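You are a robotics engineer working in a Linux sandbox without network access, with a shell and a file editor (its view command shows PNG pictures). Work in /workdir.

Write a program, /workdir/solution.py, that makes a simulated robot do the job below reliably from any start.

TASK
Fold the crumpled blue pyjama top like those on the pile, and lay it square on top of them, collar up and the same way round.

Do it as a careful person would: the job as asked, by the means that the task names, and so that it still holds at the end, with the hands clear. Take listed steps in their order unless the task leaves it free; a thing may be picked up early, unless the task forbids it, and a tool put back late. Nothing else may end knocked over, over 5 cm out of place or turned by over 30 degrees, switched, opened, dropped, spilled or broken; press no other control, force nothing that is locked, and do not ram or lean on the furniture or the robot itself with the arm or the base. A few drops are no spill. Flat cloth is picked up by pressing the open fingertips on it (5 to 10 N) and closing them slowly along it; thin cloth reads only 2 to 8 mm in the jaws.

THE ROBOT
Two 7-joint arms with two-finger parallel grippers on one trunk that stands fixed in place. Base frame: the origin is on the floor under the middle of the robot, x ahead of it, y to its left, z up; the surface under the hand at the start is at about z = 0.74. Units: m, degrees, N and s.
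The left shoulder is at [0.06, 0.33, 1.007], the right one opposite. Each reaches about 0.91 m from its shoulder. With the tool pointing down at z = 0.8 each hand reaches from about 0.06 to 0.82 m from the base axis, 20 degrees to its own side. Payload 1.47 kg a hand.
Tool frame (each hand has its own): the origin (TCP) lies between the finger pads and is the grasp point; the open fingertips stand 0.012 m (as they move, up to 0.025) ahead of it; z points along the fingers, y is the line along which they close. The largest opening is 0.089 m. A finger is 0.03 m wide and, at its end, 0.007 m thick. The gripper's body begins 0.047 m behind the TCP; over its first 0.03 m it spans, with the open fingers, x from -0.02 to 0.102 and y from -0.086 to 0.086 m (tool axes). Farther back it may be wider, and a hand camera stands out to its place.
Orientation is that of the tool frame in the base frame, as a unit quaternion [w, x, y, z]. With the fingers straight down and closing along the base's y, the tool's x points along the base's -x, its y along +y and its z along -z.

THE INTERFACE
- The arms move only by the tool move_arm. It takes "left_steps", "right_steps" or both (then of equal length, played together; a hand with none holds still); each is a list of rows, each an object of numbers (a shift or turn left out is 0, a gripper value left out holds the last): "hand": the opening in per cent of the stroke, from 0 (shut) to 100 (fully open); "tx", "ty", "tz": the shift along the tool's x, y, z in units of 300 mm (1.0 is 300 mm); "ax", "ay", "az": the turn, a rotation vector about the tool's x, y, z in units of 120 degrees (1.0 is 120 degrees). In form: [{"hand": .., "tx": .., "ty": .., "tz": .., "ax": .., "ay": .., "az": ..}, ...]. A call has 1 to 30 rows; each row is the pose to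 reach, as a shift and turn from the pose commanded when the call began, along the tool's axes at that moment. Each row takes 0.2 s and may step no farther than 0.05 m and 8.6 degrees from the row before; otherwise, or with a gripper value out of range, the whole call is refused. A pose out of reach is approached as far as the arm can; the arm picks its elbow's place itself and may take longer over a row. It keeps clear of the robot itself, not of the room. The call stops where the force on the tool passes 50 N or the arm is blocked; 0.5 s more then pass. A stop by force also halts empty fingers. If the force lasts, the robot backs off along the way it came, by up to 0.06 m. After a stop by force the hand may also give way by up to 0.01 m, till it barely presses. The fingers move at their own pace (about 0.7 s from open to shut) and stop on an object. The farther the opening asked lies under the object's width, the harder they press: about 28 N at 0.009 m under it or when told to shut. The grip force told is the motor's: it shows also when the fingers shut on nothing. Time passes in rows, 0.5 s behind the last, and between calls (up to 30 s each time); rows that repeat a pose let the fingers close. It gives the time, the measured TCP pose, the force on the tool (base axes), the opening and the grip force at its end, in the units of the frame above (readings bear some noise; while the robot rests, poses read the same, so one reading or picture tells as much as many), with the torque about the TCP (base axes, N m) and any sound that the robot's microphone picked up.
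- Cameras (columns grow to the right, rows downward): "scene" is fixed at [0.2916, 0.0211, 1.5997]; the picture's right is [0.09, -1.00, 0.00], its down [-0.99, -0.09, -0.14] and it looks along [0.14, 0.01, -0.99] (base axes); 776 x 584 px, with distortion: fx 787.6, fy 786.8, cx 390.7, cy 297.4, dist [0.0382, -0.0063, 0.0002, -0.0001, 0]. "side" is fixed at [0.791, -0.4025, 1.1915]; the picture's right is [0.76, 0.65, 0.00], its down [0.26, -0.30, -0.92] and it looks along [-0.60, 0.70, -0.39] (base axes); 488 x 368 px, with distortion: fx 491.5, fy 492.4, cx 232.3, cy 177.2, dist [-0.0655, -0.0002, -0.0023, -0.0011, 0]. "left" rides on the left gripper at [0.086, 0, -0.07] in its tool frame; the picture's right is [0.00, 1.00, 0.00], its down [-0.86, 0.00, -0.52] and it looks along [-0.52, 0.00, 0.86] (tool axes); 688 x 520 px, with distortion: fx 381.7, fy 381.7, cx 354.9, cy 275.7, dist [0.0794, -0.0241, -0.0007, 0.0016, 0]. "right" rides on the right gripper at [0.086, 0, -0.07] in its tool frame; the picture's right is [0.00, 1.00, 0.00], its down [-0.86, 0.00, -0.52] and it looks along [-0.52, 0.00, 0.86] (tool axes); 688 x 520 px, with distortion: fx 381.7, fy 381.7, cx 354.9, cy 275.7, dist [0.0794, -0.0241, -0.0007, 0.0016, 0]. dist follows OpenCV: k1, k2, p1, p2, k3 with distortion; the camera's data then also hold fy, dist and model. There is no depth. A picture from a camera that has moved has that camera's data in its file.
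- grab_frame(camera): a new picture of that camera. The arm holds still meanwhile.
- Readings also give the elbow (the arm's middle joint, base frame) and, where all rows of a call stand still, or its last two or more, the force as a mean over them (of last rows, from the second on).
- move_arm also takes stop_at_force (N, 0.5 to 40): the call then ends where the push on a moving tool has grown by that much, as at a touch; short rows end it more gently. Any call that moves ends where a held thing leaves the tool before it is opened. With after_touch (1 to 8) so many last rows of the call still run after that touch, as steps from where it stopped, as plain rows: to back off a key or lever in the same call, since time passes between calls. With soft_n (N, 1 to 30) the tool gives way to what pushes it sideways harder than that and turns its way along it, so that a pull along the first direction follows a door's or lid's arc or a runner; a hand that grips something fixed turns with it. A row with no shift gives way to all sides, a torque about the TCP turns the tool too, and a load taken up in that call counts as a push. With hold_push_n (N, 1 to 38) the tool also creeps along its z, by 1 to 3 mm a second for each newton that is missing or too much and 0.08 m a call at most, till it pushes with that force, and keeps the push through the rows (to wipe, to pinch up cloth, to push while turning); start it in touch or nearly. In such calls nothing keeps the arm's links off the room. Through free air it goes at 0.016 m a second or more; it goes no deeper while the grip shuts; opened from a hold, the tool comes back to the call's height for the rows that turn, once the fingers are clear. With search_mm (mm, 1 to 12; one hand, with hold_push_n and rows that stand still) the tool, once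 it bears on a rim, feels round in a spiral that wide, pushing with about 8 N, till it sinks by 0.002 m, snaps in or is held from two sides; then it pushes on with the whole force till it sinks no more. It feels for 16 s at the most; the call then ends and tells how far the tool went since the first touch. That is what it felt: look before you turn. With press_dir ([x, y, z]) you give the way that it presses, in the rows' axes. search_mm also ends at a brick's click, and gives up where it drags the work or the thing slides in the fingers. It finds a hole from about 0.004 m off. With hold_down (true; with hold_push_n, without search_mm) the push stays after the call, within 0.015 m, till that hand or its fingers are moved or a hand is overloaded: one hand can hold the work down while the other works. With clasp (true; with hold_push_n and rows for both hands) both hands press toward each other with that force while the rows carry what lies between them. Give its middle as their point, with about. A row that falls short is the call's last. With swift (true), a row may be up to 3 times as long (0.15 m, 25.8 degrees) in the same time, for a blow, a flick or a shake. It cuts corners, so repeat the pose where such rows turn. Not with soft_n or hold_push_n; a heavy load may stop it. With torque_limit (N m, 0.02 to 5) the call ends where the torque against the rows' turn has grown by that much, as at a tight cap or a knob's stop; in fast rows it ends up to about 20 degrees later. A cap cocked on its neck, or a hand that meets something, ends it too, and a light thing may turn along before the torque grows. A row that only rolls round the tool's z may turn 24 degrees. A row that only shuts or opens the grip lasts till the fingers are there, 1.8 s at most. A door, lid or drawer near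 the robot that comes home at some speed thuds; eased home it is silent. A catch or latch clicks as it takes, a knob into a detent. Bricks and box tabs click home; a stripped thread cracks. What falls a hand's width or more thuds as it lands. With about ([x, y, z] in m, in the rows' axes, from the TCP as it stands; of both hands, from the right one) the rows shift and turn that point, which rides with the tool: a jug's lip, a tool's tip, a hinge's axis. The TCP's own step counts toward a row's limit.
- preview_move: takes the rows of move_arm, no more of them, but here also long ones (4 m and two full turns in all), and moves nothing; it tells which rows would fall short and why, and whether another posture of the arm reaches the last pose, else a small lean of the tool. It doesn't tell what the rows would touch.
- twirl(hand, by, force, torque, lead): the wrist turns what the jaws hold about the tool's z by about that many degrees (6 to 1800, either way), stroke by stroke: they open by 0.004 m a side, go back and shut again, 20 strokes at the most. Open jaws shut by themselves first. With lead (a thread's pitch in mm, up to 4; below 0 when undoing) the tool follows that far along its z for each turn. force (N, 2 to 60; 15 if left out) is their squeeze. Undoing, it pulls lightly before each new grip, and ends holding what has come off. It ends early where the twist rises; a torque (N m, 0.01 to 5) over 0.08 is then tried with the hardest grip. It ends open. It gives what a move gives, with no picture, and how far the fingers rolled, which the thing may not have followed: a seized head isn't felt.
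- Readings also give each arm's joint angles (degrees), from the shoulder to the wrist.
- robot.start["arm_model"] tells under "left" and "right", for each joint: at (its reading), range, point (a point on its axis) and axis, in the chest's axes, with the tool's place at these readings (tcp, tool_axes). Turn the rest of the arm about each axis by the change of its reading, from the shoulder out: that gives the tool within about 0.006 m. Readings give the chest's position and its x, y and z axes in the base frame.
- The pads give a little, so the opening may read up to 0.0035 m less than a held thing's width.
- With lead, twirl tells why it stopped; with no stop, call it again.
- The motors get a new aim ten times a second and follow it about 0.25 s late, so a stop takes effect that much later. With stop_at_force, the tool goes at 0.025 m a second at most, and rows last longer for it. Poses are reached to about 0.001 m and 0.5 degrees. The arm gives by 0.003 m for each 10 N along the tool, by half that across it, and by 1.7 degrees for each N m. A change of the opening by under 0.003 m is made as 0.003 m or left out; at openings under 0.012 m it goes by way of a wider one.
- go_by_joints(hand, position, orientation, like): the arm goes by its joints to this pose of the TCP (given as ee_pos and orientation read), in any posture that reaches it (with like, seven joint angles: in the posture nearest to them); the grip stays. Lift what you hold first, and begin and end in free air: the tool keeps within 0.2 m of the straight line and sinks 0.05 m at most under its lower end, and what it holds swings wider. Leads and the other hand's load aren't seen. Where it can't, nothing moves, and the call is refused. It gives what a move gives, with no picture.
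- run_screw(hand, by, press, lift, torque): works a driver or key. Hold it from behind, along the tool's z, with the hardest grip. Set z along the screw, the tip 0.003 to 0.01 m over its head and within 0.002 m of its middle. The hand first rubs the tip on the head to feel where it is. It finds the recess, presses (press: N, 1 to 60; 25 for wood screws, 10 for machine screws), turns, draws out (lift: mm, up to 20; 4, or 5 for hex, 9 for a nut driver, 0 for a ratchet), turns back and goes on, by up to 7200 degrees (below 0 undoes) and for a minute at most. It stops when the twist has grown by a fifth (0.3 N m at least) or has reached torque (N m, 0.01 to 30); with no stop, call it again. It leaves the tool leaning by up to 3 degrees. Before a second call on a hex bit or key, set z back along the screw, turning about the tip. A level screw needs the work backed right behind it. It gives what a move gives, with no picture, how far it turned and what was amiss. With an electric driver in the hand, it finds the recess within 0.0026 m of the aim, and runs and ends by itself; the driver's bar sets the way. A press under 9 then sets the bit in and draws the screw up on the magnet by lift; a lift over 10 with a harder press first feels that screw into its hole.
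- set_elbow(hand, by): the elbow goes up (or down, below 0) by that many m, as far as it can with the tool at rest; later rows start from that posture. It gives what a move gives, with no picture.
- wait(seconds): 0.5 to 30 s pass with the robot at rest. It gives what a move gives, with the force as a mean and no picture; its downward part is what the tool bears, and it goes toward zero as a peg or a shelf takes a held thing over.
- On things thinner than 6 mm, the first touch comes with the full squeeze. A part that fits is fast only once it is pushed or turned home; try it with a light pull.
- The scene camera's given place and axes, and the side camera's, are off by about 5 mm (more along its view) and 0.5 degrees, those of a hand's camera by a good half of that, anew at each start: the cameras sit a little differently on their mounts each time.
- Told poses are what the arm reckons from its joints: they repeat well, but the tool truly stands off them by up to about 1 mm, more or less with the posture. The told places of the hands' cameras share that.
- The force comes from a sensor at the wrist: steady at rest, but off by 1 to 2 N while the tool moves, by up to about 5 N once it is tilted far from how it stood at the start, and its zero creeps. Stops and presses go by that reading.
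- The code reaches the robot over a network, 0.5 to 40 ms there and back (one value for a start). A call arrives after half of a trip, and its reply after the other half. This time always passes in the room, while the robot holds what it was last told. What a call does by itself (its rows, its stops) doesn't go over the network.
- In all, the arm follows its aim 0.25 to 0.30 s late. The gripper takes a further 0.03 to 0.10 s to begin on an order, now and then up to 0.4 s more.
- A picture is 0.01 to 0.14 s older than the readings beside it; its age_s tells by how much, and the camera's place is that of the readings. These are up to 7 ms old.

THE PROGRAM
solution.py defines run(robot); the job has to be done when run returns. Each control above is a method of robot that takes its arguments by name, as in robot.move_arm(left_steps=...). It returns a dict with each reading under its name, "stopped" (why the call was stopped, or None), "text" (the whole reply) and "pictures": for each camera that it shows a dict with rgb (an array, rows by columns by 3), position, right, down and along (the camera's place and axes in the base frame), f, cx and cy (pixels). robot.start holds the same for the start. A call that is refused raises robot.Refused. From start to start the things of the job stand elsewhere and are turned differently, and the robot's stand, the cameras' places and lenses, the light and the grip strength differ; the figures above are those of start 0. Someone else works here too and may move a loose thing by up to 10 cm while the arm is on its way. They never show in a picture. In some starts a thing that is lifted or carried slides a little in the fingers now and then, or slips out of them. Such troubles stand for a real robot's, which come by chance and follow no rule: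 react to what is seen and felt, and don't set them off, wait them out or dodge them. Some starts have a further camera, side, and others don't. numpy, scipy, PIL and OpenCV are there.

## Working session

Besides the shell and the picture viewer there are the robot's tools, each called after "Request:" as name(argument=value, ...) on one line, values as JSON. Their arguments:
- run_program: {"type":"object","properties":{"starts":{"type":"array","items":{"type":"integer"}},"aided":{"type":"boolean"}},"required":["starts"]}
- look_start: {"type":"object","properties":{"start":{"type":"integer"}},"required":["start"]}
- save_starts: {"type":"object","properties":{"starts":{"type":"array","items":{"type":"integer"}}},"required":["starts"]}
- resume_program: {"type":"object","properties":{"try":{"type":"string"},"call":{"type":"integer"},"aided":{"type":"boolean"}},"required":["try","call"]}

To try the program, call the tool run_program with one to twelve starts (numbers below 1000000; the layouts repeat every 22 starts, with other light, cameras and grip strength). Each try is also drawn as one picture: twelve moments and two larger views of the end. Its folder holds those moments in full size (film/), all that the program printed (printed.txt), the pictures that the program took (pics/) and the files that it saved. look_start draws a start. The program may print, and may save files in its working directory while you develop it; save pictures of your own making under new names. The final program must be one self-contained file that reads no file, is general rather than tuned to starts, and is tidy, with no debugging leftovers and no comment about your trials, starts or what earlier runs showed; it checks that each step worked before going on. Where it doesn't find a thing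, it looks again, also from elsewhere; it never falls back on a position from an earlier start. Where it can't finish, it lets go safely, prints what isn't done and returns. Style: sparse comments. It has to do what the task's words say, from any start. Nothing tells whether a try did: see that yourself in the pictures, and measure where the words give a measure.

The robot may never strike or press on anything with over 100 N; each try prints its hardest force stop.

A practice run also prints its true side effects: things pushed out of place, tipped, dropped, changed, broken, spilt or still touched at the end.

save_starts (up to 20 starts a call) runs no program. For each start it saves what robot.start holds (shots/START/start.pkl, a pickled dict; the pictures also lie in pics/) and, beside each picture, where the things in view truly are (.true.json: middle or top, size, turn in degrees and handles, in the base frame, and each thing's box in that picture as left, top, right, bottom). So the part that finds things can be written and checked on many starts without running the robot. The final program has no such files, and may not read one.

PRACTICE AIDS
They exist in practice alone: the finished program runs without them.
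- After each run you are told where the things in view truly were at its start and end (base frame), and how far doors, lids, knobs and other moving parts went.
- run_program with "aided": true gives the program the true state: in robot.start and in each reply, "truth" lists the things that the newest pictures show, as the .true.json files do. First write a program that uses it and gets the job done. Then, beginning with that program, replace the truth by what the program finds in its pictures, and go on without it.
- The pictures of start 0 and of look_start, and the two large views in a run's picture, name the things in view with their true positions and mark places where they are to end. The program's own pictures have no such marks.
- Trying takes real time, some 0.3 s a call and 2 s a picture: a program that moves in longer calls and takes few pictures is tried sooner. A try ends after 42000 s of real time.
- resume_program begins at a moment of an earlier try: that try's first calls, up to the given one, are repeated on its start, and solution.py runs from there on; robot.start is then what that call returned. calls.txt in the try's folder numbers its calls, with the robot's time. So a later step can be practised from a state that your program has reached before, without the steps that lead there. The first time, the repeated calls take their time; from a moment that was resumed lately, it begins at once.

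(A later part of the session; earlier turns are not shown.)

```bash
cd /workdir; sed -n 190,400p src/f_hands.py; cat src/g_spread.py
```

```text
    def attempt(self, step, plan):
        """Whether the step ran to its end; the hands are empty after it either way."""
        try:
            step(plan)
        except Trouble:
            self.set_down()
            return False
        return True

    def rolled(self, hand, pose, drag, roll):
        """The pose leaning back against the drag by about `roll`, with its sideways lean kept if the reach allows."""
        pitch, rolls = pose[4:] @ across(drag), np.arange(-40, 41, 5.0)
        poses = np.tile(pose, (len(rolls), 1))
        poses[:, 4:] = pitch * across(drag) - rolls[:, None] * drag
        poses = self.arms.leaned(hand, poses)
        return poses[np.argmin(((poses[:, 4:] @ across(drag) - pitch) / 10) ** 2 + ((poses[:, 4:] @ drag + roll) / 30) ** 2)]

    def let_go_pose(self, hand, pick, place, turn, drag, roll):
        limits = self.arms.bearing(hand, place) + np.array([-1, 1]) * (YAW_RANGE - 10)
        pose = self.rolled(hand, np.r_[place, np.clip(pick[3] + turn, *limits), turned(pick[4:], turn)], drag, roll)
        return shifted(pose, z=overhang(pose, LET_GO))

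    def top_pose(self, hand, end, drag, depth, floor, run):
        """The pose in which the cloth hangs free, before it is drawn out along `drag` to the end."""
        return self.rolled(hand, shifted(end, -drag * (depth + run), floor + depth + 0.035 - end[2]), drag, 0)

    def route(self, picks, tops, turn, stages):
        """Key poses from the pinch up to the free hang; a stage holds the shares of way, turn, lean and height."""
        before, after = (np.mean([p[:2] for p in poses.values()], 0) for poses in (picks, tops))
        keys = {}
        for hand, pick in picks.items():
            top, a = tops[hand], pick[:2] - before
            swing, keys[hand] = wrap(heading(top[:2] - after) - heading(a)), []
            for share, twist, lean, rise in stages:
                radius = max(length(a) - 0.006 * rise, 0)
                keys[hand].append(np.r_[
                    before + share * (after - before) + radius * way(heading(a) + twist * swing),
                    pick[2:4] + [rise, twist] * (top[2:4] - pick[2:4]),
                    (1 - lean) * turned(pick[4:], twist * turn) + lean * turned(top[4:], (twist - 1) * turn)])
        return keys

    def moves(self, spots, places, turn, drag, depths, floor, run):
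        """Pinch poses and paths that lay the spots at the places."""
        stages = SHORT_LIFT if max(depths.values()) < 0.25 else LONG_LIFT
        for cost, poses in self.arms.grips(self.choices(spots, places, turn)):
            picks = {h: spots[h].shut(p) for h, p in poses.items()}
            for roll in (LAY_ROLL, LAY_ROLL / 2, 0):
                ends = {h: self.let_go_pose(h, p, np.r_[places[h], floor + 0.007 + spots[h].thickness], turn, drag, roll)
                        for h, p in picks.items()}
                ends = {h: end[0] for h, end in self.arms.splayed(ends).items()}
                tops = {h: self.top_pose(h, end, drag, depths[h], floor, run) for h, end in ends.items()}
                keys = self.arms.splayed(self.route(picks, tops, turn, stages))
                if self.feasible(picks, {h: [*keys[h], ends[h], shifted(ends[h], z=0.09)] for h in keys}):
                    yield Plan(cost, spots, poses, keys, ends, drag, None)
                    break

    def plan_move(self, spots, places, turn, drag, depths, floor, run=LAY_RUN):
        """The best of these moves, or None; a folded top must not be wrenched between the hands."""
        plans = self.moves(spots, places, turn, drag, depths, floor, run)
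        if max(depths.values()) >= 0.25:
            return next(plans, None)
        return min((plan._replace(cost=plan.cost + (wrench(plan) / 12) ** 2) for plan in plans),
                   key=lambda plan: plan.cost, default=None)

    def lay_costs(self, hang, place):
        """For each order of the hands: what it costs to draw the hanging cloth out into each placement."""
        arms, bench = self.arms, self.bench
        rim, ends = place(np.vstack([hang.shape, resample(hang.shape, 0.07)])), place(hang.held)
        drag, high = turned(hang.upward, place.turn), bench.height + hang.depths().max()
        tops = ends - drag * (hang.depths()[:, None, None] + LAY_RUN)
        trail = np.vstack([rim - drag * LAY_RUN, rim])
        cost = (excess(sample(bench.clear, trail) + 0.015, 0.015).max(0) + bench.off_table_sides(tops).max(0)
                + excess(sample(bench.roomy, ends) + 0.1, 0.02).max(0)
                + excess(bench.edge + 0.02 - rim[..., 0], 0.04).max(0)
                + (trail[..., 0].min(0) < bench.edge) * (drag[:, 1] / 0.3) ** 2
                + bench.pile_strain(np.vstack([ends, ends + 0.02 * drag]))
                + 50 * ((ends[..., 0] < bench.edge + 0.02) | (sample(bench.clear, ends) > -0.015)).any(0))
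        if len(ends) == 1:
            return {(h,): cost + arms.strain(h, ends[0], bench.height) + 0.5 * arms.strain(h, tops[0], high)
                    + excess(bench.edge + 0.12 - tops[0][:, 0], 0.03) for h in HANDS}
        return {HANDS[::order]: cost + 0.5 * arms.pair_strain(*ends[::order], bench.height)
                + 0.3 * arms.pair_strain(*(ends[::order] + 0.05 * drag), bench.height).clip(0, 20)
                + 0.3 * arms.pair_strain(*tops[::order], high) for order in (1, -1)}

    def lay_plans(self, spots, place, hangs):
        """Ways to hang the cloth from the spots and lay it out, the best first.

        Each hang comes with what each placement costs later.
        """
        options, picks = [], np.array([spot.point for spot in spots])
        for hang, later in hangs:
            ends = place(hang.held)
            twist = wrap(heading(ends[0] - ends[-1]) - heading(picks[0] - picks[-1]))
            for hands, cost in self.lay_costs(hang, place).items():
                cost = cost + later + twisting(twist) + (
                    self.arms.pair_strain(**dict(zip(hands, picks))) if len(hands) == 2 else self.arms.strain(*hands, *picks))
                for _ in range(8):
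                    k = np.argmin(cost)
                    options.append((cost[k], hands, hang, k, twist[k]))
                    cost = np.where(length(ends - ends[:, k:k + 1]).max(0) < 0.035, np.inf, cost)
        for cost, hands, hang, k, twist in sorted(options, key=lambda option: option[0]):
            plan = cost < 200 and self.plan_move(
                dict(zip(hands, spots)), dict(zip(hands, place(hang.held)[:, k])), twist,
                turned(hang.upward, place.turn[k]), dict(zip(hands, hang.depths())), self.bench.height)
            if plan:
                yield plan._replace(cost=cost + 0.5 * plan.cost, centre=place(hang.shape.mean(0))[0, k])

    def plan_lay(self, spots, place, hangs):
        return next(self.lay_plans(spots, place, hangs), None)

    def stretch(self, ends):
        """Draw the hands apart till the cloth between them is taut; the ends are brought to that width."""
        arms = self.arms

        def span(poses):
            return poses['left'][:3] - poses['right'][:3]

        def widened(poses, width):
            change = unit(span(poses)) * (width - length(span(poses))) / 2
            return {h: shifted(p, SIDE[h] * change[:2], SIDE[h] * change[2]) for h, p in poses.items()}

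        slack = None
        while True:
            now = {h: arms.pose(h) for h in HANDS}
            width = length(span(now))
            pull = (arms.force('right') - arms.force('left')) @ unit(span(now)) / 2
            slack = min(pull, 0.2) if slack is None else slack
            wider, last = widened(now, width + 0.028), widened(ends, width + 0.028)
            if (pull > slack + 0.55 or width > 0.47 or not arms.feasible(arms.trace({h: [wider[h], last[h]] for h in HANDS}))
                    or not all(p[0] > self.bench.edge and self.over_pile(p[None]) for p in last.values())):
                return widened(ends, width - np.clip((pull - slack - 0.7) * 0.012, 0, 0.022))
            arms.move({h: [p] for h, p in wider.items()})
            self.check_hold()

    def carry(self, plan, taut=False):
        arms = self.arms
        self.pinch(plan.spots, plan.poses)
        arms.move(plan.keys)
        self.check_hold()
        ends = self.stretch(plan.ends) if taut else plan.ends
        arms.move({h: [end] for h, end in ends.items()})
        self.check_hold()
        self.bench.middle = plan.centre
        self.release(plan.onward)

    def lay(self, plan):
        self.carry(plan, len(plan.ends) == 2)

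    def arc(self, hand, pick, origin, normal, height, roll, pull):
        radius = max((pick[:2] - origin) @ normal - 0.015 * abs(way(pick[3]) @ normal), 0.04)
        place = np.r_[pick[:2] + (pull - 2 * radius) * normal, self.bench.height + height]
        end = self.let_go_pose(hand, pick, place, 0.0, -normal, roll)
        start, keys = np.r_[pick[:2], self.bench.height + 0.01, pick[3:]], []
        for angle in np.radians(np.arange(30, 181, 30)):
            key = start + (end - start) * angle / math.pi
            key[:2] = pick[:2] + normal * (pull - radius * (1 - math.cos(angle)))
            keys.append(shifted(key, z=min(0.75 * radius + 0.01, radius) * math.sin(angle)))
        return [shifted(keys[0], -pull * normal)] + keys if pull else keys

    def plan_fold(self, spots, origin, normal, height, pull=0.0):
        """Pinch poses and arcs that turn the flap on the normal's side over the line through the origin.

        With `pull` the whole cloth is first drawn that far along the normal.
        """
        plans = []
        for hands in itertools.permutations(HANDS, len(spots)):
            taken = dict(zip(hands, spots))
            goals = {h: mirrored(s.point, normal, origin @ normal) + pull * normal for h, s in taken.items()}
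            for (cost, poses), roll in itertools.product(self.arms.grips(self.choices(taken, goals), 10), (FOLD_ROLL, 0)):
                cost += 1.5 * (roll == 0)
                if any(plan.cost < cost for plan in plans):
                    continue
                picks = {h: taken[h].shut(p) for h, p in poses.items()}
                arcs = {h: self.arms.leaned(h, self.arc(h, p, origin, normal, height, roll, pull)) for h, p in picks.items()}
                keys = self.arms.splayed(arcs)
                if self.feasible(picks, {h: [*k, shifted(k[-1], z=0.09)] for h, k in keys.items()}):
                    cost += max(abs(keys[h] - arcs[h]).max() / 8 for h in keys) ** 2
                    cost += sum(self.arms.strain(h, goal, self.bench.height) for h, goal in goals.items()).clip(0, 8) / 2
                    plans.append(Plan(cost, taken, poses, keys, None, -normal, None))
        return min(plans, key=lambda plan: plan.cost, default=None)

    def fold(self, plan):
        self.pinch(plan.spots, plan.poses)
        self.arms.move(plan.keys, step=0.035)
        self.check_hold()
        self.release(plan.onward)

# ---------------------------------------------------------------- spreading

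NEARLY_FLAT = 0.112
HEM, CUFFS = (('hem', 1), ('hem', -1)), (('cuff', 1), ('cuff', -1))
SIDES = {side: (('hem', side), ('cuff', side)) for side in (1, -1)}
# For each pair of corners that the top can hang from: the way up, the chance that it then comes to lie flat,
# and how far its corners are spoilt after that.
Hold = collections.namedtuple('Hold', 'upward flat spoils')
HOLDS = {SIDES[1]: Hold(way(-7), 0.85, dict.fromkeys(SIDES[1], 0.4)),
         SIDES[-1]: Hold(way(187), 0.85, dict.fromkeys(SIDES[-1], 0.4)),
         HEM: Hold(way(-90), 0.6, dict.fromkeys(HEM + CUFFS, 0.4)),
         CUFFS: Hold(way(90), 0.0, dict.fromkeys(CUFFS, 2.5))}
HELD_AT = {'hem': np.array([0.132, -0.184]), 'cuff': np.array([0.207, 0.108])}
STEP_COST, TURNING_COST, FLAW_COST = 12, 5, {'hem': 14, 'cuff': 10}
STRIP = np.array([[0.23, 0], [0.03, 0.08], [-0.23, 0.05], [-0.23, -0.05], [0.03, -0.08]])
PULLS = (0.0, 0.06, 0.12, 0.18)
TIP_INSET, EDGE_INSET = 0.022, 0.013
NECK_RIM = FINE_RIM[(abs(FINE_RIM[:, 0]) < 0.1) & (FINE_RIM[:, 1] > 0)]
HEM_RIM = FINE_RIM[(abs(FINE_RIM[:, 0]) < 0.07) & (FINE_RIM[:, 1] < 0)]


def spot_inside(blob, tip, inward, closing=None, inset=TIP_INSET, **more):
    """A spot just inside a tip of the cloth, and on the table."""
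    depths = np.arange(inset, 0.1, 0.003)
    points = tip + depths[:, None] * inward
    good = (points[:, 0] > blob.brink + 0.02) & (sample(blob.distance, points) < -0.008)
    return Spot(points[np.argmax(good)], inward, inward if closing is None else closing, **more)


def pulling(distance):
    return 15 * distance + (distance > 0)


def carrying(arms, bench, left, right):
    """A rough cost of taking the folded top at these points and turning it to the pile's way."""
    twist = wrap(heading(across(bench.pile.axis)) - heading(left - right))
    far = excess((left + right)[..., 0] / 2 - 0.45, 0.09)
    return arms.pair_strain(left, right) + twisting(twist) * (1 + 2 * far) + excess(abs(twist) - 92, 6)


def opposite(names):
    return tuple((kind, -side) for kind, side in names)


def turned_over(names):
    """The hold by which the same corners are known once the top lies on its other face."""
    return opposite(names) if opposite(names) in HOLDS else names


def held_points(names):
    return np.array([HELD_AT[kind] * [side, 1] for kind, side in names])


def hang_from(held, upward):
    return Hang(held, folded(PATTERN, upward, (held @ upward).max() + 0.04), upward)


class Outlook:
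    """For each placement of the spread top: what the rest of the job is likely to cost."""

    def __init__(self, arms, bench, hands):
        self.arms, self.bench = arms, bench
        self.place = place = Placements(bench)
        self.folding = self.folding_strain(place)
        lays, picks, lines, holds = {}, {}, {}, {}
        for names, hold in HOLDS.items():
            costs = hands.lay_costs(hang_from(held_points(names), hold.upward), place)
            points, hanging = self.corner_picks(place, names)
            for order in (1, -1):
                pair = names[::order]
                holds[pair], lays[pair] = names, costs[HANDS[::order]]
                picks[pair] = arms.pair_strain(*points[::order]) + hanging
                lines[pair] = TURNS + heading(np.subtract(*held_points(pair)))
        self.onward = {state: np.full(len(place.turn), 80.0) for state in itertools.product(HOLDS, (0, 1))}
        for _ in range(4):
            best = {(pair, down): (lays[pair] + self.rest(names, down, HOLDS[names].flat)).reshape(-1, len(TURNS)).min(0)
                    for pair, names in holds.items() for down in (0, 1)}
            steps = {}
            for pair, down in best:
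                cost = np.min([(best[laid, face] + twisting(lines[laid] - lines[pair][:, None])).min(1)
                               for laid, face in ((pair, down), (opposite(pair), 1 - down))], 0)
                steps[pair, down] = STEP_COST + picks[pair] + np.resize(cost, len(place.turn))
            self.onward = {(names, down): np.min(
                [steps[pair, down] + sum(FLAW_COST[n[0]] * HOLDS[names].spoils.get(n, 0) for n in pair) for pair in holds], 0)
                for names, down in self.onward}

    def rest(self, names, down, flat):
        """The cost after a hold, given the chances that the top then lies face down and flat."""
        face_up, face_down = self.onward[names, 0], self.onward[names, 1]
        return (1 - down) * face_up + down * (flat * np.minimum(self.folding, face_down) + (1 - flat) * face_down)

    def two_hands(self, picks, goals=None):
        """The strain of two hands pinching at a pair of points and going on to another, whichever hand takes which."""
        def strain(order):
            onward = 0 if goals is None else self.arms.pair_strain(*goals[::order], self.bench.height)
            return self.arms.pair_strain(*picks[::order]) + 0.5 * onward
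        return np.minimum(strain(1), strain(-1))

    def one_hand(self, picks, goals):
        return np.minimum(*(self.arms.strain(h, picks) + 0.5 * self.arms.strain(h, goals, self.bench.height)
                            for h in HANDS))

    def nearness(self, shape):
        reach = np.minimum(*(self.arms.strain(h, self.place(shape)) for h in HANDS)).clip(0, 6).max(0)
        return reach + excess(length(self.place.centre - self.bench.workplace), 0.08)

    def corner_picks(self, place, names):
        """Where the corners of a flat top are pinched, and a cost if they hang over the brink or lie by the pile."""
        points = place(held_points(names) * 1.05)
        hanging = np.maximum(self.bench.edge + 0.025 - points[..., 0], 0)
        points[..., 0] += hanging
        return points, self.bench.pile_strain(points) + sum(
            excess(part, 0.008 if kind == 'hem' else 0.025) for part, (kind, _) in zip(hanging, names))

    def folding_strain(self, place):
        def pair(half, along):
            return place([[half, along], [-half, along]])
        cost = np.min([self.two_hands(pair(0.064, -0.195), pair(0.064, 0.15 - pull)) + pulling(pull)
                       + self.bench.crease_strain(pair(0.09, -0.02 - pull))
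                       + np.minimum(carrying(self.arms, self.bench, *pair(0.068, -pull))
                                    + self.bench.lane_strain(np.vstack([pair(0.09, -pull), pair(0.09, 0.21 - pull)])),
                                    STEP_COST + TURNING_COST + self.two_hands(pair(0.068, -pull)).clip(0, 20))
                       + 50 * (pair(0.064, -0.16 - pull)[..., 0].min(0) < 0.23) for pull in PULLS], 0)
        cost += self.bench.pile_strain(place([[0.07, -0.195], [0, -0.195], [-0.07, -0.195]]))
        for side, names in SIDES.items():
            (picks, hanging), goals = self.corner_picks(place, names), place([[side * 0.03, -0.19], [-side * 0.02, 0.11]])
            cost += hanging + np.minimum(self.two_hands(picks, goals), 8 + self.one_hand(picks, goals).sum(0))
        collar_end = np.vstack([pair(0.16, 0.175), pair(0.05, COLLAR_LINE)])
        return cost + excess(self.bench.edge - 0.005 - collar_end[..., 0].min(0), 0.007)


def hem_doubled(fit):
    """Whether the whole hem is turned up; it opens only when it hangs free."""
    hem = np.array([[x, HEM_LINE] for x in (-0.13, 0, 0.13)])
    return fit.missing(hem).min() > 0.035 or all(fit.crease_distance(p) > 0.02 and fit.doubled(p) for p in hem)


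def roughness(fit):
    """The cost of folding the top as it lies; tucked sleeves and a turned-up hem end inside the bundle."""
    hem, cuffs = (fit.missing([CORNERS[n][0] for n in names]) for names in (HEM, CUFFS))
    return (excess(hem - 0.02, 0.008).sum() + excess(cuffs - 0.025, 0.011).sum() + excess(fit.error - 0.6, 0.08)
            + excess(fit.missing(HEM_RIM).max() - 0.012, 0.007) + excess(fit.missing(NECK_RIM).max() - 0.008, 0.0015))


class Spreader:
    """Works on the top till it lies flat, face down and within reach."""

    def __init__(self, arms, bench, hands):
        self.arms, self.bench, self.hands = arms, bench, hands
        self.moves, self.misses = [], 0
        self.chance = np.random.default_rng(0)

    def corner_spot(self, fit, name, upward):
        """The spot at a corner, the point of the pattern that is then held, and how far the corner is spoilt."""
        corner, inward = CORNERS[name]
        creased = abs(fit.crease_distance(corner)) < 0.04
        tucked = name[0] == 'cuff' and not creased and fit.missing(corner)[0] > 0.025
        if tucked:
            inward = np.array([-0.8 * name[1], -0.6])
        guess = fit.place(corner)
        way_in = unit(fit.place(corner + 0.03 * inward) - guess)
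        tip = fit.blob.corner(guess, way_in, 0.08 if tucked else 0.045)
        if creased:
            spot = spot_inside(fit.blob, tip, fit.blob.inward(tip))
            return spot, corner + 0.04 * inward, 2
        if name[0] == 'hem':
            spot = spot_inside(fit.blob, tip, way_in, unit(guess - fit.place(corner - 0.02 * upward)), care=0.6)
        else:
            spot = spot_inside(fit.blob, tip, way_in)
        held = fit.own(spot.point + 0.012 * way_in)
        if fit.crease_distance(corner) > 0:
            held = mirrored(held, fit.normal, fit.offset)
        short = length(spot.point - guess) - TIP_INSET
        return spot, held, np.clip((short - 0.012) / 0.03, 0.4 * self.hands.just_held(spot.point), 1)

    def plan_hold(self, outlook, fit, names):
        """Hang the top from two of its corners and lay it out."""
        inside = [CORNERS[n][0] + 0.02 * CORNERS[n][1] for n in names]
        if any(fit.doubled(p) and abs(fit.crease_distance(p)) > 0.04 for p in inside) or (names != CUFFS and hem_doubled(fit)):
            return None
        hold, front = HOLDS[names], fit.front_chance()
        spots, held, flaws = zip(*(self.corner_spot(fit, n, hold.upward) for n in names))
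        hang, flat = hang_from(np.array(held), hold.upward), hold.flat * (1 - 0.45 * max(flaws))
        plan = self.hands.plan_lay(spots, outlook.place, [(hang, outlook.rest(names, 1 - front, flat)),
                                                          (hang.flipped(), outlook.rest(turned_over(names), front, flat))])
        spoilt = sum(FLAW_COST[kind] * flaw for (kind, _), flaw in zip(names, flaws))
        return plan and plan._replace(cost=STEP_COST + plan.cost + spoilt + 4 * self.moves[-4:].count(names))

    def plan_pair(self, outlook, blob, tips):
        """Hang the cloth from two tips of which nothing more is known."""
        spots = [spot_inside(blob, tip, blob.inward(tip), thickness=0.007) for tip in tips]
        half, depth = (0.23, 0.33) if length(tips[0] - tips[1]) > 0.36 else (0.21, 0.43)
        shape = np.array([[half, 0], [0.15, -depth], [-0.15, -depth], [-half, 0]]) + [0, 0.11]
        later = outlook.nearness(shape) + 0.5 * outlook.rest(CUFFS, 0.5, 0)
        return self.hands.plan_lay(spots, outlook.place, [(Hang(shape[[0, 3]], shape, way(90)), later)])

    def plan_strip(self, outlook, blob, tip):
        """Hang the cloth from one tip and draw it out long."""
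        later = outlook.two_hands(outlook.place([[0.23, 0], [-0.19, 0]])) + 0.5 * outlook.nearness(STRIP)
        spot = spot_inside(blob, tip, blob.inward(tip), thickness=0.007)
        return self.hands.plan_lay([spot], outlook.place, [(Hang(STRIP[:1], STRIP, way(0)), later)])

    def untangle(self, outlook, blob):
        """For a top whose lie isn't understood: draw it out from a fresh tip, then hang it from both ends."""
        ends, before = blob.ends(), self.moves[-1] if self.moves else None
        if length(ends[1] - ends[0]) > {'strip': 0.3, 'ends': np.inf, None: np.inf}.get(before, 0.4):
            plan = self.plan_pair(outlook, blob, ends)
            if plan:
                return 'ends', plan
        tips = [tip for tip, _, _ in blob.tips()] + list(ends)
        doubt = min(0.02 * len(self.moves), 0.4)
        tips.sort(key=lambda tip: 0.1 * self.hands.just_held(tip)
                  - length(tip - blob.centre) * self.chance.uniform(1 - doubt, 1))
        for tip in tips + list(blob.outline[::20]):
            plan = self.plan_strip(outlook, blob, tip)
            if plan:
                return 'strip', plan
        raise GiveUp('no part of the top is within reach')

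    def next_move(self, blob, foldable):
        """The kind of step that is due, with its plan or, for folding, the fit."""
        outlook, fit, folding = Outlook(self.arms, self.bench, self.hands), Fit.flat(blob), np.inf
        if blob.area < NEARLY_FLAT or fit.error > 1.4 or fit.worst > 0.09:
            fit = Fit.creased(blob)
            if fit.error > 0.7 or fit.worst > 0.06 or not fit.agrees():
                return self.untangle(outlook, blob)
        elif blob.motif is None and foldable(fit):
            folding = roughness(fit) + outlook.folding_strain(lambda points: fit.place(points)[:, None])[0] - 6 * self.misses
            self.misses += 1
        plans = [(names, plan) for names in HOLDS if (plan := self.plan_hold(outlook, fit, names))]
        if folding < min([90] + [plan.cost for _, plan in plans]):
            return 'fold', fit
        return min(plans, key=lambda pair: pair[1].cost) if plans else self.untangle(outlook, blob)

    def spread(self, foldable):
        self.misses = 0
        while True:
            kind, plan = self.next_move(self.bench.look(), foldable)
            self.moves.append(kind)
            if kind == 'fold':
                return plan
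            self.hands.attempt(self.hands.lay, plan)
```

```bash
cd /workdir; cat src/h_fold.py src/i_stack.py src/j_job.py; ls dev; cat dev/debug.py dev/ids0.py dev/x3.py
```

```text
# ---------------------------------------------------------------- folding

SIDE_BULGE, END_BULGE = 0.009, 0.007
TAPER = np.array([-0.029, -0.018])


class Folder:
    """Folds the flat top: both sides in, then the hem up."""

    def __init__(self, bench, hands):
        self.bench, self.hands = bench, hands

    def flap_spots(self, fit, origin, normal, least):
        """Spots at the cuff and the hem corner of a side, as far as they still lie beyond the crease."""
        blob, lengthwise = fit.blob, way(fit.turn + 90)
        beyond, along = (blob.outline - origin) @ normal, fit.own(blob.outline)[:, 1]
        spots = []
        sleeve, hem = (beyond > least) & (along > 0), (beyond > least) & (along < -0.08)
        if sleeve.any():
            tip = blob.outline[sleeve][np.argmax((beyond + 0.15 * along)[sleeve])]
            spots.append(spot_inside(blob, tip, unit(-normal - 0.4 * lengthwise), normal, care=0.6))
        if hem.any():
            tip = blob.outline[hem][np.argmax((beyond - 0.7 * along)[hem])]
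            spots.append(spot_inside(blob, tip + 0.018 * lengthwise, -normal, inset=EDGE_INSET, care=0.6))
        return spots

    def fold_side(self, fit, side, half_widths, height):
        """Fold one side over, with both hands or corner by corner; the half widths are those at hem and shoulder."""
        for tries in range(5):
            origin, upper = fit.place(np.c_[side * half_widths, [HEM_LINE, COLLAR_LINE]])
            normal = -side * across(unit(upper - origin))
            spots = self.flap_spots(fit, origin, normal, 0.035 if tries else 0.02)
            if not spots:
                return fit
            plans = (self.hands.plan_fold(some, origin + SIDE_BULGE * normal, normal, height)
                     for some in [spots] + [[spot] for spot in spots])
            plan = next((plan for plan in plans if plan and (plan.cost < 7 or len(plan.spots) == 1)), None)
            if not plan:
                raise Trouble('a side is out of reach')
            self.hands.attempt(self.hands.fold, plan)
            fit = fit.followed(self.bench.look(0.008), origin, normal)
            if fit.error > 0.7:
                raise Trouble('the top has lost its shape')
        raise Trouble('a side does not stay folded')

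    def fold_sides(self, fit):
        """Fold both sides in, a little farther at the hem so that the lower half will lie hidden."""
        half_widths = (self.bench.fold_size()[1] + TAPER) / 2
        side = 1 if way(fit.turn)[0] < 0 else -1
        fit = self.fold_side(fit, side, half_widths, 0.012)
        crease, _ = fit.blob.edge(fit.place([0, 0.09]), side * way(fit.turn), 0.16)
        short = np.clip(np.interp(0.09, [HEM_LINE, COLLAR_LINE], half_widths) - abs(fit.own(crease)[0]), -0.016, 0.016)
        fit = self.fold_side(fit, -side, half_widths + 0.5 * short, 0.017)
        return Box(fit.blob, way(fit.turn + 90))

    def plan_half(self, hem, axis, width, crease):
        """Both hands turn the hem up, after drawing the strip hemward if they couldn't reach the collar else."""
        spots = [Spot(hem + EDGE_INSET * axis + aside * across(axis), axis, axis, care=1.0, thickness=0.008)
                 for aside in (width / 2 - 0.017, 0.017 - width / 2)]
        plans = []
        for pull in PULLS:
            corners = crease - pull * axis + np.outer([0.09, -0.09], across(axis))
            plan = self.hands.plan_fold(spots, crease, -axis, 0.024, pull)
            if plan and sample(self.bench.clear, corners).max() < 0 and corners[:, 0].min() > self.bench.edge + 0.02:
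                in_lane = min(self.bench.lane_strain(np.vstack([corners, corners + 0.21 * axis])), TURNING_COST)
                plans.append(plan._replace(cost=plan.cost + pulling(pull) + self.bench.crease_strain(corners) + in_lane))
        return min(plans, key=lambda plan: plan.cost, default=None)

    def foldable(self, fit):
        return self.plan_half(fit.place([0, HEM_LINE]), way(fit.turn + 90), self.bench.fold_size()[1] + TAPER[0],
                              fit.place([0, COLLAR_LINE + END_BULGE - self.bench.fold_size()[0]])) is not None

    def check_strip(self, strip):
        sides = [strip.blob.edge(strip.place(0.1), s * across(strip.axis), 0.14)[0] for s in (1, -1)]
        misfit = max(abs(length(sides[0] - sides[1]) + 0.007 - self.bench.fold_size()[1]) / 0.02, strip.spill / 0.024,
                     abs(strip.length - COLLAR_LINE + HEM_LINE) / 0.06, (1 - strip.fill) / 0.13)
        if misfit > self.hands.leeway() and self.hands.can_start_anew():
            raise Trouble('the sides are not folded to the width of the pile')

    def fold_in_half(self, strip):
        for _ in range(3):
            self.check_strip(strip)
            upper = max(self.bench.fold_size()[0], strip.length / 2 + 0.012) - END_BULGE
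            (left, _), (right, _) = (strip.blob.edge(strip.place(0.04 - strip.length / 2), s * across(strip.axis), 0.05)
                                     for s in (1, -1))
            hem = strip.place(-strip.length / 2, strip.own((left + right) / 2)[1])
            plan = self.plan_half(hem, strip.axis, length(left - right), strip.place(strip.length / 2 - upper))
            if not plan:
                raise Trouble('the hem is out of reach')
            self.hands.attempt(self.hands.fold, plan)
            strip = Box(self.bench.look(0.014), strip.axis)
            if strip.length < 0.3:
                return strip
        raise Trouble('the hem does not stay folded')


# ---------------------------------------------------------------- stacking

CREASE_GRIP, CORNER_INSET = 0.017, 0.022
UNROLLING = 0.012
LANDING_RUNS = (0.06, 0.03)
MOST_LANDINGS = 3
FINGER_HALF_WIDTH = 0.018


class Stacker:
    """Carries the folded top by both ends of its crease and lays it on the pile, front up.

    A pile that only one arm reaches is slid nearer for this, and back afterwards.
    """

    def __init__(self, arms, bench, hands):
        self.arms, self.bench, self.hands = arms, bench, hands
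        self.aim, self.home = np.zeros(3), None

    def on_pile(self, point):
        return self.bench.floor(point, 0.03) > self.bench.height

    def crease_spots(self, bundle):
        """Spots at the ends of the crease, the one to the left of the axis first."""
        inset, roll = (0.012, 0) if self.on_pile(bundle.centre) else (0.006, 24)
        return [Spot(bundle.place(inset - bundle.length / 2, side * (bundle.width / 2 - CORNER_INSET)), bundle.axis,
                     bundle.axis, care=6, thickness=0.012, opening=0.05, roll=roll) for side in (1, -1)]

    def destination(self, size, aim, run):
        """The top's middle, the places of both hands, the way they draw, and their poses where the top hangs."""
        pile = self.bench.pile
        centre, axis = pile.place(*aim[:2]), turned(pile.axis, aim[2])
        crease = centre + (CREASE_GRIP - (size[0] + UNROLLING) / 2) * axis
        places = {h: crease + SIDE[h] * (size[1] / 2 - CORNER_INSET) * across(axis) for h in HANDS}
        tops = {h: self.hands.top_pose(h, np.r_[place, 0, heading(axis) + 90 * SIDE[h], 0, 0], -axis,
                                       size[0] - 0.03, self.bench.pile_height, run) for h, place in places.items()}
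        return centre, places, -axis, tops

    def needed_shift(self):
        """How far the pile has to go to its left for both hands to reach over it."""
        bench = self.bench

        def reached(shift, run):
            tops = self.destination(bench.fold_size() - [UNROLLING, 0], [0, shift, 0], run)[3]
            return all(self.arms.reaches(h, top)[0] for h, top in tops.items())

        if reached(0, min(LANDING_RUNS)):
            return 0.0
        step = 0.02 * np.sign(bench.pile.own(bench.workplace)[1])
        for shift in step * np.arange(1, 25):
            if reached(shift, max(LANDING_RUNS)):
                return shift + step
        raise GiveUp('the pile is out of reach')

    def slide(self, centre, shift, lean):
        """Push the pile to its left with both open fingertips, low at its side."""
        arms, bench, hand = self.arms, self.bench, self.bench.nearest_hand(self.home.centre)
        onward = np.sign(shift) * across(self.home.axis)

        def at(distance, height=0.0):
            point = centre + (distance - bench.fold_size()[1] / 2 - FINGER_HALF_WIDTH) * onward
            pose = arms.leaned(hand, np.r_[point, bench.height + 0.005 + height, heading(-onward), lean * onward])[0]
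            return shifted(pose, z=overhang(pose, STROKE))

        bench.alone(hand)
        arms.travel({hand: [at(-0.04, 0.16)]}, STROKE)
        arms.straighten(hand)
        arms.move({hand: [at(-0.04, 0.03), at(-0.035)]})
        arms.move({hand: [at(0), at(abs(shift))]}, step=0.014)
        arms.move({hand: [at(abs(shift) - 0.035), at(abs(shift) - 0.045, 0.16)]})

    def fetch_pile(self):
        bench = self.bench
        for _ in range(3):
            self.home = self.home or bench.pile
            self.slide(bench.pile.centre, bench.pile_shift, 0)
            bench.measure_pile(bench.pile.place(0, bench.pile_shift))
            bench.pile_shift = self.needed_shift()
            if not bench.pile_shift:
                return
        raise GiveUp('the pile does not slide')

    def return_pile(self):
        """Slide a fetched pile back to where it stood, with what lies on it."""
        if self.home is None:
            return
        centre = self.bench.pile.centre
        colour = either_top if self.on_pile(self.bench.middle) else greenness
        for _ in range(3):
            self.slide(centre, -self.home.own(centre)[1], 15)
            centre = self.bench.stack_middle(self.home.centre, colour)
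            if abs(self.home.own(centre)[1]) < 0.02:
                return
        raise GiveUp('it does not slide')

    def plan_carry(self, bundle, face):
        """The step that lays the top down the pile's way; `face` is 1 if its front is up now, else -1."""
        spots = dict(zip(HANDS[::face], self.crease_spots(bundle)))
        for run in LANDING_RUNS:
            centre, places, drag, tops = self.destination((bundle.length, bundle.width),
                                                          self.aim + [0, self.bench.pile_shift, 0], run)
            turn = wrap(heading(places['left'] - places['right']) - heading(spots['left'].point - spots['right'].point))
            for hand, top in tops.items():
                spots[hand].lean = turned(0.7 * (top[4:] @ across(drag)) * across(drag), -turn)
            plan = self.hands.plan_move(spots, places, turn, drag, dict.fromkeys(HANDS, bundle.length - 0.03),
                                        self.bench.pile_height, run)
            if plan:
                return plan._replace(centre=centre)
        return None

    def plan_turn(self, bundle, face):
        """A step that lays the top on the free table so that it can be carried from there."""
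        bench, half = self.bench, np.array([bundle.length, bundle.width]) / 2
        held = np.array([[CREASE_GRIP - half[0], side * (half[1] - CORNER_INSET)] for side in (1, -1)])
        hang = Hang(held, half * [[1, 1], [1, -1], [-1, -1], [-1, 1]], way(180))
        place, found = Placements(bench), []
        for new_face in (1, -1):
            laid = hang if new_face == face else hang.flipped()
            corners = place(laid.shape)
            later = (carrying(self.arms, bench, *place(laid.held)[::face]) + bench.crease_strain(corners[2:])
                     + bench.lane_strain(corners) + (new_face < 0))
            for plan in itertools.islice(self.hands.lay_plans(self.crease_spots(bundle), place, [(laid, later)]), 6):
                onward = self.plan_carry(bundle.moved(plan.centre, -plan.onward), new_face)
                found.append(plan._replace(cost=plan.cost + (onward.cost if onward else 100) + TURNING_COST))
                if onward:
                    break
        return min(found, key=lambda plan: plan.cost, default=None)

    def next_step(self, bundle):
        face = 1 if bundle.blob.motif is not None else -1
        plans = [None if self.bench.pile_shift else self.plan_carry(bundle, face)]
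        if not plans[0] or plans[0].cost > 2 * TURNING_COST:
            plans.append(self.plan_turn(bundle, face))
        if not any(plans):
            raise Trouble('the folded top is out of reach')
        return min(filter(None, plans), key=lambda plan: plan.cost)

    def shape_fault(self, bundle):
        """How far the bundle is from a neat one of the pile's size; the limit is 1."""
        return max(abs([bundle.length, bundle.width] - self.bench.fold_size()).max() / 0.021,
                   bundle.spill / 0.012, (1 - bundle.fill) / 0.13)

    def place_fault(self, top):
        """How far the top is from lying square on the pile, front up and collar to collar; the limit is 1."""
        if top.blob.motif is None:
            return np.inf
        pile, half = self.bench.pile, self.bench.fold_size() / 2
        motif = top.own(top.blob.motif) - [top.length / 2 - COLLAR_LINE + MOTIF[1], 0]
        return max((abs(pile.own(top.blob.outline)) - half).max() / 0.015,
                   (half - abs(pile.own(top.corners()))).max() / 0.018,
                   abs(wrap(heading(top.axis) - heading(pile.axis))) / 6, abs(motif / [0.04, 0.022]).max())

    def offset(self, top):
        """How far the top lies off the pile's middle, lengthwise and aside, and by how many degrees it is turned."""
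        outline = self.bench.pile.own(top.blob.outline)
        return np.r_[(outline.min(0) + outline.max(0)) / 2, wrap(heading(top.axis) - heading(self.bench.pile.axis))]

    def stack(self, bundle):
        bench, hands, self.aim = self.bench, self.hands, np.zeros(3)
        bench.measure_pile(bench.pile.centre)
        bench.pile_shift, landings = self.needed_shift(), 0
        for _ in range(7):
            if landings == MOST_LANDINGS or (self.shape_fault(bundle) > 1.6 and hands.can_start_anew()):
                break
            if bench.pile_shift and bench.lane_strain(bundle.corners()) < 3:
                self.fetch_pile()
            plan = self.next_step(bundle)
            laid = hands.attempt(hands.carry, plan)
            bundle = bench.look_closely(-plan.onward if laid else bundle.axis)
            if laid and length(plan.centre - bench.pile.centre) < 0.03:
                if max(self.shape_fault(bundle), self.place_fault(bundle)) < hands.leeway():
                    return
                landings += 1
                self.aim -= 0.7 * np.clip(self.offset(bundle), [-0.02, -0.015, -6], [0.02, 0.015, 6])
        raise Trouble('the top does not lie neatly on the pile')

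# ---------------------------------------------------------------- the job

class Job:
    def __init__(self, robot):
        self.arms = Arms(robot)
        self.bench = Bench(robot, self.arms)
        self.hands = Hands(self.arms, self.bench)
        self.spreader = Spreader(self.arms, self.bench, self.hands)
        self.folder = Folder(self.bench, self.hands)
        self.stacker = Stacker(self.arms, self.bench, self.hands)

    def fold_and_stack(self):
        for _ in range(8):
            try:
                if self.bench.pile_shift is None:
                    self.bench.survey()
                    self.bench.pile_shift = self.stacker.needed_shift()
                flat = self.spreader.spread(self.folder.foldable)
                return self.stacker.stack(self.folder.fold_in_half(self.folder.fold_sides(flat)))
            except Trouble as trouble:
                reason = trouble
                self.hands.set_down()
            if not self.hands.can_start_anew():
                break
        raise GiveUp(reason)


def run(robot):
    job = Job(robot)
    for part, undone in ((job.fold_and_stack, 'The top is not folded and stacked:'),
                         (job.stacker.return_pile, 'The pile is not back in its place:')):
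        try:
            part()
        except (GiveUp, Trouble, robot.Refused) as reason:
            job.hands.set_down()
            print(undone, reason)
ab.py
acts.py
base.py
brief.py
crop.py
data.py
debug.py
e1.py
e2.py
ed.py
elbows.py
ids.py
ids0.py
kin.py
lg.sh
looks.py
maps.py
mock.py
ms.py
placed.py
plansim.py
prim.py
r1.py
r2.py
r3.py
rs.py
runmock.py
sheet.py
show.py
stages.py
t_crease.py
t_feas.py
t_fit.py
t_fit2.py
t_half.py
t_lay.py
t_motif.py
t_place.py
t_q.py
t_relay.py
t_seg.py
t_stack.py
tools.py
tr.py
v1.py
x1.py
x2.py
x3.py


# ================================================================ development only
import time as _time
import traceback as _traceback
_T0 = _time.time()
_LAST = {'n': 0, 'truth': {}, 'dir': '.'}


def note(*a):
    with open(_LAST['dir'] + '/log.txt', 'a') as f:
        print(*a, file=f)


def r3(v, n=3):
    return np.round(np.asarray(v, float), n).tolist()


class Spy:
    def __init__(self, robot):
        self.r, self.start, self.Refused, self.calls, self.t = robot, robot.start, robot.Refused, 0, 0
        self.keep(robot.start)

    def keep(self, s):
        for t in s.get('truth') or []:
            _LAST['truth'][t['name']] = t

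    def __getattr__(self, name):
        def call(**kw):
            try:
                s = getattr(self.r, name)(**kw)
            except self.Refused as e:
                note('   REFUSED', name, e)
                raise
            self.calls += 1
            self.keep(s)
            self.t = s.get('time_s', self.t)
            if name != 'grab_frame':
                hs = [h for h in HANDS if h + '_steps' in kw or kw.get('hand') == h]
                n = len(kw.get(hs[0] + '_steps', []))
                note(f"   #{self.calls} {self.t:.1f}s r{_time.time() - _T0:.0f} {name[:4]}{n}", *(
                    f"{h[0].upper()} {r3(s[h + '_ee_pos'])} F{r3(s[h + '_ft_force'], 1)} g{s[h + '_finger_gap'] * 1000:.1f} q{[int(v) for v in s[h + '_joint angles']]}" for h in hs),
                    'STOP ' + s['stopped'] if s['stopped'] else '')
                extra = [l[:160] for l in s['text'].split('\n') if l and not l.startswith(('left_', 'right_', 'chest', 'time_s', 'left joints', 'right joints', 'truth', 'stopped', 'stops so far'))]
                if extra:
                    note('      ', extra)
            return s
        return call


def truth_blue():
    return _LAST['truth'].get('blue pyjama top')


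def colour(view):
    return np.dstack([view.layer(lambda c: c[..., k].astype(np.float32)) for k in (2, 1, 0)]).astype(np.uint8)


def save_map(im, tag, centre=None):
    _LAST['n'] += 1
    if centre is not None:
        c = int(np.clip(to_cells(centre)[0], 230, im.shape[1] - 230))
        im = im[10:450, c - 230:c + 230]
    cv2.imwrite(f"{_LAST['dir']}/m{_LAST['n']:02d}_{tag}.png", im[::-1, ::-1])


def spy_on(cls, name, after=None, before=None):
    inner = getattr(cls, name)

    def outer(self, *a, **kw):
        if before:
            before(self, *a, **kw)
        out = inner(self, *a, **kw)
        if after:
            after(self, out, *a, **kw)
        return out
    setattr(cls, name, outer)


def _found(self, out, pictures, measure, z, name):
    view, blob = out
    _LAST['view'], _LAST['blob'] = view, blob
    t = truth_blue()
    note(f'FOUND {name} pics {len(view.pictures)} z {z:.3f} area {blob.area:.4f} centre', r3(blob.centre), 'long', r3(length(np.diff(blob.ends(), axis=0))))
    im = colour(view)
    _LAST['im'] = im.copy()
    if t and name != 'pile':
        note('   truth', {k: v for k, v in t.items() if k not in ('name', 'box')})
    save_map(im, name[:4], blob.centre)
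    np.savez_compressed(f"{_LAST['dir']}/m{_LAST['n']:02d}.npz", mask=blob.mask)


def _fitted(self, out, blob, guess, errors):
    note(f'FIT n{len(errors)} motif {blob.motif is not None} err {self.error:.2f} worst {self.worst:.3f} centre', r3(self.centre), f'turn {self.turn:.1f} crease {heading(self.normal):.0f} offset {self.offset:.3f}')
    _LAST['fit'] = self


def _boxed(self, out, blob, axis):
    note(f'BOX centre {r3(self.centre)} axis {heading(self.axis):.1f} w {self.width:.3f} l {self.length:.3f} fill {self.fill:.2f} spill {self.spill:.3f}')


def short(poses):
    return ' '.join(f"{h[0].upper()}({p[0]:.3f},{p[1]:.3f} {p[3]:.0f} {p[4]:.0f},{p[5]:.0f})" for h, p in sorted(poses.items()))


def _planned(self, plan, *a, **kw):
    note('ACT cost', round(float(plan.cost), 1), _LAST.pop('kind', ''), short(plan.poses), '->', short(plan.ends or {h: k[-1] for h, k in plan.keys.items()}), 'top ' + short({h: k[-1] for h, k in plan.keys.items()}) + f' wrench {wrench(plan):.0f}' if plan.ends and len(plan.ends) == 2 and len(plan.keys['left']) == 5 else '', f'on {heading(plan.onward):.0f} keys {len(next(iter(plan.keys.values())))} r{_time.time() - _T0:.0f}')
    im = _LAST['im'].copy()
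    fit = _LAST.pop('fit', None)
    if fit:
        cv2.polylines(im, [np.int32(to_cells(fit.place(resample(PATTERN, 0.004))))], True, (0, 255, 255), 1)
    for h, p in plan.poses.items():
        col = (0, 0, 255) if h == 'left' else (0, 255, 0)
        for s in (1, -1):
            f = p[:2] + s * across(way(p[3])) * plan.spots[h].opening / 2
            cv2.polylines(im, [np.int32(to_cells([f - 0.015 * way(p[3]), f + 0.015 * way(p[3])]))], False, col, 2)
        path = [p] + list(plan.keys[h]) + ([plan.ends[h]] if plan.ends else [])
        cv2.polylines(im, [np.int32(to_cells(np.array(path)[:, :2]))], False, col, 1)
    save_map(im, 'act', _LAST['blob'].centre)


def _surveyed(self, out):
    note('SURVEY edge', r3(self.edge), 'height', r3(self.height, 4), 'pile', r3(self.pile_height, 4), _LAST['truth'].get('folded green pyjama top'))
    save_map(np.uint8(self.clear < 0) * 200, 'clear')


spy_on(Bench, 'find', _found)
spy_on(Bench, 'survey', _surveyed)
spy_on(Fit, '__init__', _fitted)
spy_on(Box, '__init__', _boxed)
spy_on(Hands, 'carry', before=_planned)
spy_on(Hands, 'fold', before=_planned)
spy_on(Spreader, 'untangle', lambda self, out, o, blob: _LAST.pop('fit', None))
spy_on(Spreader, 'next_move', lambda self, out, *a: _LAST.update(kind=out[0] if isinstance(out[0], str) else '+'.join(k + str(s) for k, s in out[0])))
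spy_on(Spreader, 'plan_hold', lambda self, out, o, fit, names: note('   hold', names, 'front', round(float(fit.front_chance()), 2), out and round(float(out.cost), 1), 'flaws', [_LAST.get('flaws', {}).get(n) for n in names]))
spy_on(Folder, 'foldable', lambda self, out, fit: note('READY foldable', out, 'rough', r3(roughness(fit), 1), 'corners', r3(fit.missing([c for c, _ in CORNERS.values()])), 'neck', r3(fit.missing(NECK_RIM).max()), 'hem', r3(fit.missing(HEM_RIM).max())))
spy_on(Hands, 'set_down', before=lambda self: note('SET DOWN', _traceback.format_exc().strip().split('\n')[-1]))
spy_on(Stacker, 'shape_fault', lambda self, out, b: note('   shape fault', r3(out, 2)))
spy_on(Stacker, 'place_fault', lambda self, out, t: note('   place fault', r3(out, 2), 'off', r3(self.bench.pile.own(t.centre)), r3(wrap(heading(t.axis) - heading(self.bench.pile.axis)), 1),
       'out', r3((abs(self.bench.pile.own(t.blob.outline)) - self.bench.fold_size() / 2).max(0)), 'in', r3((self.bench.fold_size() / 2 - abs(self.bench.pile.own(t.corners()))).max(0)),
       'motif', t.blob.motif is not None and r3(t.own(t.blob.motif) - [t.length / 2 - COLLAR_LINE + MOTIF[1], 0])))
spy_on(Spreader, 'corner_spot', lambda self, out, fit, name, up: _LAST.setdefault('flaws', {}).update({name: round(float(out[2]), 1)}))
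spy_on(Stacker, 'slide', lambda self, out, c, s, lean: note('SLID', r3(c), r3(s)))
spy_on(Stacker, 'needed_shift', lambda self, out: note('SHIFT', r3(out)))
spy_on(Stacker, 'return_pile', lambda self, out: note('RETURNED', _LAST['truth'].get('folded green pyjama top'), _LAST['truth'].get('folded yellow pyjama top')))
_run = run


def run(robot):
    spy = Spy(robot)
    try:
        (experiment if 'experiment' in globals() else _run)(spy)
    except Exception:
        note(_traceback.format_exc())
        print('crash', _traceback.format_exc().strip().split('\n')[-1])
    note('END', spy.t, truth_blue())
IDS = {0: [0.4225, 0.1883, 1.0206, 0.4502, -0.109, 1.0499], 1: [0.3961, 0.504, 1.0573, 0.4598, 0.0497, 1.0126], 2: [0.4297, 0.1716, 1.0031, 0.4346, -0.1586, 1.0547], 3: [0.3535, 0.1693, 1.0951, 0.417, -0.2003, 1.0191], 4: [0.4016, 0.2297, 1.0579, 0.4288, -0.1746, 1.0075], 5: [0.4942, 0.3484, 1.0389, 0.5076, -0.0801, 1.0699], 6: [0.4297, 0.1718, 1.0664, 0.437, -0.1528, 1.0504], 7: [0.4995, 0.3356, 1.038, 0.3798, -0.0951, 1.0774], 8: [0.3621, 0.149, 1.1041, 0.3706, -0.1266, 1.0788], 9: [0.4625, 0.0142, 1.03, 0.4624, -0.4758, 1.0638], 10: [0.438, 0.1501, 1.0392, 0.3685, -0.1324, 1.094], 11: [0.4429, 0.4631, 1.021, 0.4627, -0.0112, 1.0071], 12: [0.4277, 0.3156, 1.0277, 0.4626, -0.0128, 0.9974], 13: [0.3691, 0.131, 1.103, 0.427, -0.1787, 1.0052], 14: [0.3783, 0.389, 1.103, 0.4602, -0.0511, 1.0142], 15: [0.4508, 0.1059, 1.0497, 0.4154, -0.2039, 1.0259], 16: [0.4418, 0.1381, 0.9988, 0.4192, -0.1964, 1.0529], 17: [0.4517, 0.2055, 1.0487, 0.4349, -0.1598, 1.0611], 18: [0.4552, 0.2459, 1.0891, 0.4293, -0.1734, 1.0213], 19: [0.4985, 0.3385, 1.0231, 0.3862, -0.0641, 1.0611], 20: [0.4627, -0.0057, 1.0746, 0.4799, -0.4234, 1.0826], 21: [0.5158, -0.0253, 0.9968, 0.3598, -0.4128, 1.0915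]}


def start_id(s):
    v = np.array(list(s['left_ee_pos']) + list(s['right_ee_pos']))
    return min(IDS, key=lambda i: np.linalg.norm(v - IDS[i]))


def extra_pictures(robot, tag=''):
    for cam in ('scene', 'side'):
        if cam in robot.start['pictures'] and type(robot.r).__name__ != 'Mock':
            robot.grab_frame(camera=cam)
    note('PICS', tag, robot.calls)


CAP = 7500


def _timed(self, *a, **kw):
    if _time.time() - _T0 > CAP:
        raise GiveUp('time')


spy_on(Hands, 'pinch', before=_timed)
spy_on(Hands, 'release', before=lambda self, *a: extra_pictures(self.arms.robot, 'before release'))
spy_on(Hands, 'stretch', after=lambda self, out, ends: extra_pictures(self.arms.robot, 'hang'))
spy_on(Folder, 'fold_sides', before=lambda self, fit: (note('FLAT at call', self.bench.robot.calls), extra_pictures(self.bench.robot, 'flat')))
spy_on(Folder, 'fold_in_half', before=lambda self, strip: (note('STRIP at call', self.bench.robot.calls), extra_pictures(self.bench.robot, 'strip')))
spy_on(Stacker, 'stack', before=lambda self, b: (note('BUNDLE at call', self.bench.robot.calls), extra_pictures(self.bench.robot, 'bundle')),
       after=lambda self, out, b: note('DONE'))
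spy_on(Bench, 'look_closely', after=lambda self, out, a: extra_pictures(self.robot, 'placed'))


def _hung(self):
    if len(self.holding) and self.arms.gap(next(iter(self.holding))) > 0.004 and self.arms.pose(next(iter(self.holding)))[2] > 0.81 and _LAST.get('stacking'):
        extra_pictures(self.arms.robot, 'held')


spy_on(Hands, 'check_hold', after=lambda self, out: _hung(self))
spy_on(Stacker, 'stack', before=lambda self, b: _LAST.update(stacking=True))
spy_on(Spreader, 'spread', before=lambda self, f: _LAST.update(stacking=False))
```

```bash
cd /workdir; ls runs | tr '\n' ' '; echo; ls shots | tr '\n' ' '; echo; ls shots/0 shots/0/pics; ls runs/017_start54 | head -30 | tr '\n' ' '; ls runs/017_start54/pics | head -20 | tr '\n' ' '; cat dev/t_seg.py; cat dev/data.py; df -h /workdir | tail -1
```

```text
003_start0 004_start0 004_start10 004_start13 004_start15 004_start17 004_start18 004_start19 004_start2 004_start3 004_start4 004_start6 004_start8 005_start0 005_start10 005_start13 005_start2 005_start3 005_start8 006_start0 006_start13 006_start16 006_start17 006_start21 006_start8 007_start0 007_start11 007_start13 007_start17 007_start21 007_start8 008_start22 008_start23 008_start29 008_start30 008_start31 008_start36 009_start22 010_start29 011_start0 011_start1 011_start12 011_start3 011_start4 011_start9 012_start0 013_start0 014_start0 015_start15 015_start16 015_start2 015_start20 015_start21 015_start4 016_start12 016_start16 016_start20 016_start21 016_start3 016_start4 017_start44 017_start45 017_start51 017_start53 017_start54 017_start55 
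0 1 10 11 12 13 14 15 16 17 18 19 2 20 21 3 4 5 6 7 8 9 
shots/0:
pics
start.pkl

shots/0/pics:
000_left.json
000_left.png
000_left.true.json
000_right.json
000_right.png
000_right.true.json
000_scene.json
000_scene.png
000_scene.true.json
000_side.json
000_side.png
000_side.true.json
calls.txt film film.png log.txt m01.npz m01_blue.png m02.npz m02_pile.png m03.npz m03_pile.png m04_clear.png m05.npz m05_blue.png m06_act.png m07.npz m07_blue.png m08_act.png m09.npz m09_blue.png m10_act.png m11.npz m11_blue.png m12_act.png m13.npz m13_blue.png m14_act.png m15.npz m15_blue.png m16_act.png m17.npz 000_left.json 000_left.png 000_right.json 000_right.png 000_scene.json 000_scene.png 000_side.json 000_side.png 005_left.json 005_left.png 006_right.json 006_right.png 008_left.json 008_left.png 009_right.json 009_right.png 012_left.json 012_left.png 013_right.json 013_right.png import sys;sys.path.insert(0,'/workdir/dev')
from tools import load,sheet,glob,pickle
exec(''.join(open(f'/workdir/src/{n}.py').read() for n in ('a_head','b_arms','c_sight')))
ims=[]
for k in range(22):
    s=pickle.load(open(f'shots/{k}/start.pkl','rb'))
    p=s['pictures'][('left','right')[k%2]]
    im=p['rgb'][:,:,::-1].copy()
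    im[plain(p['rgb'])==0]//=2
    for m,c in ((blueness(p['rgb'])>0.5,(0,0,255)),(greenness(p['rgb'])>0.5,(255,0,255)),(past_fingers(p),(0,255,255))):
        cv2.drawContours(im,cv2.findContours(m.astype(np.uint8),cv2.RETR_LIST,cv2.CHAIN_APPROX_NONE)[0],-1,c,2)
    ims.append(im)
sheet(ims,6,330,'view/a.png')
import re, glob, ast, numpy as np
def states(run):
    """(dir, n, mask, truth, edge) for each look at the blue top."""
    out = []
    for d in sorted(glob.glob(f'/workdir/runs/{run}')):
        lines = open(d + '/log.txt').read().split('\n')
        n, edge = 0, None
        for i, l in enumerate(lines):
            if l.startswith(('FOUND', 'ACT', 'SURVEY')):
                n += 1
            if l.startswith('SURVEY'):
                edge = float(l.split()[2])
            if l.startswith('FOUND blue') and edge:
                t = ast.literal_eval(lines[i + 1][9:]) if lines[i + 1].startswith('   truth') else None
                out.append((d, n, np.load(f'{d}/m{n:02d}.npz')['mask'], t, edge))
    return out
/dev/vda        252G  2.9G   79G   4% /
```

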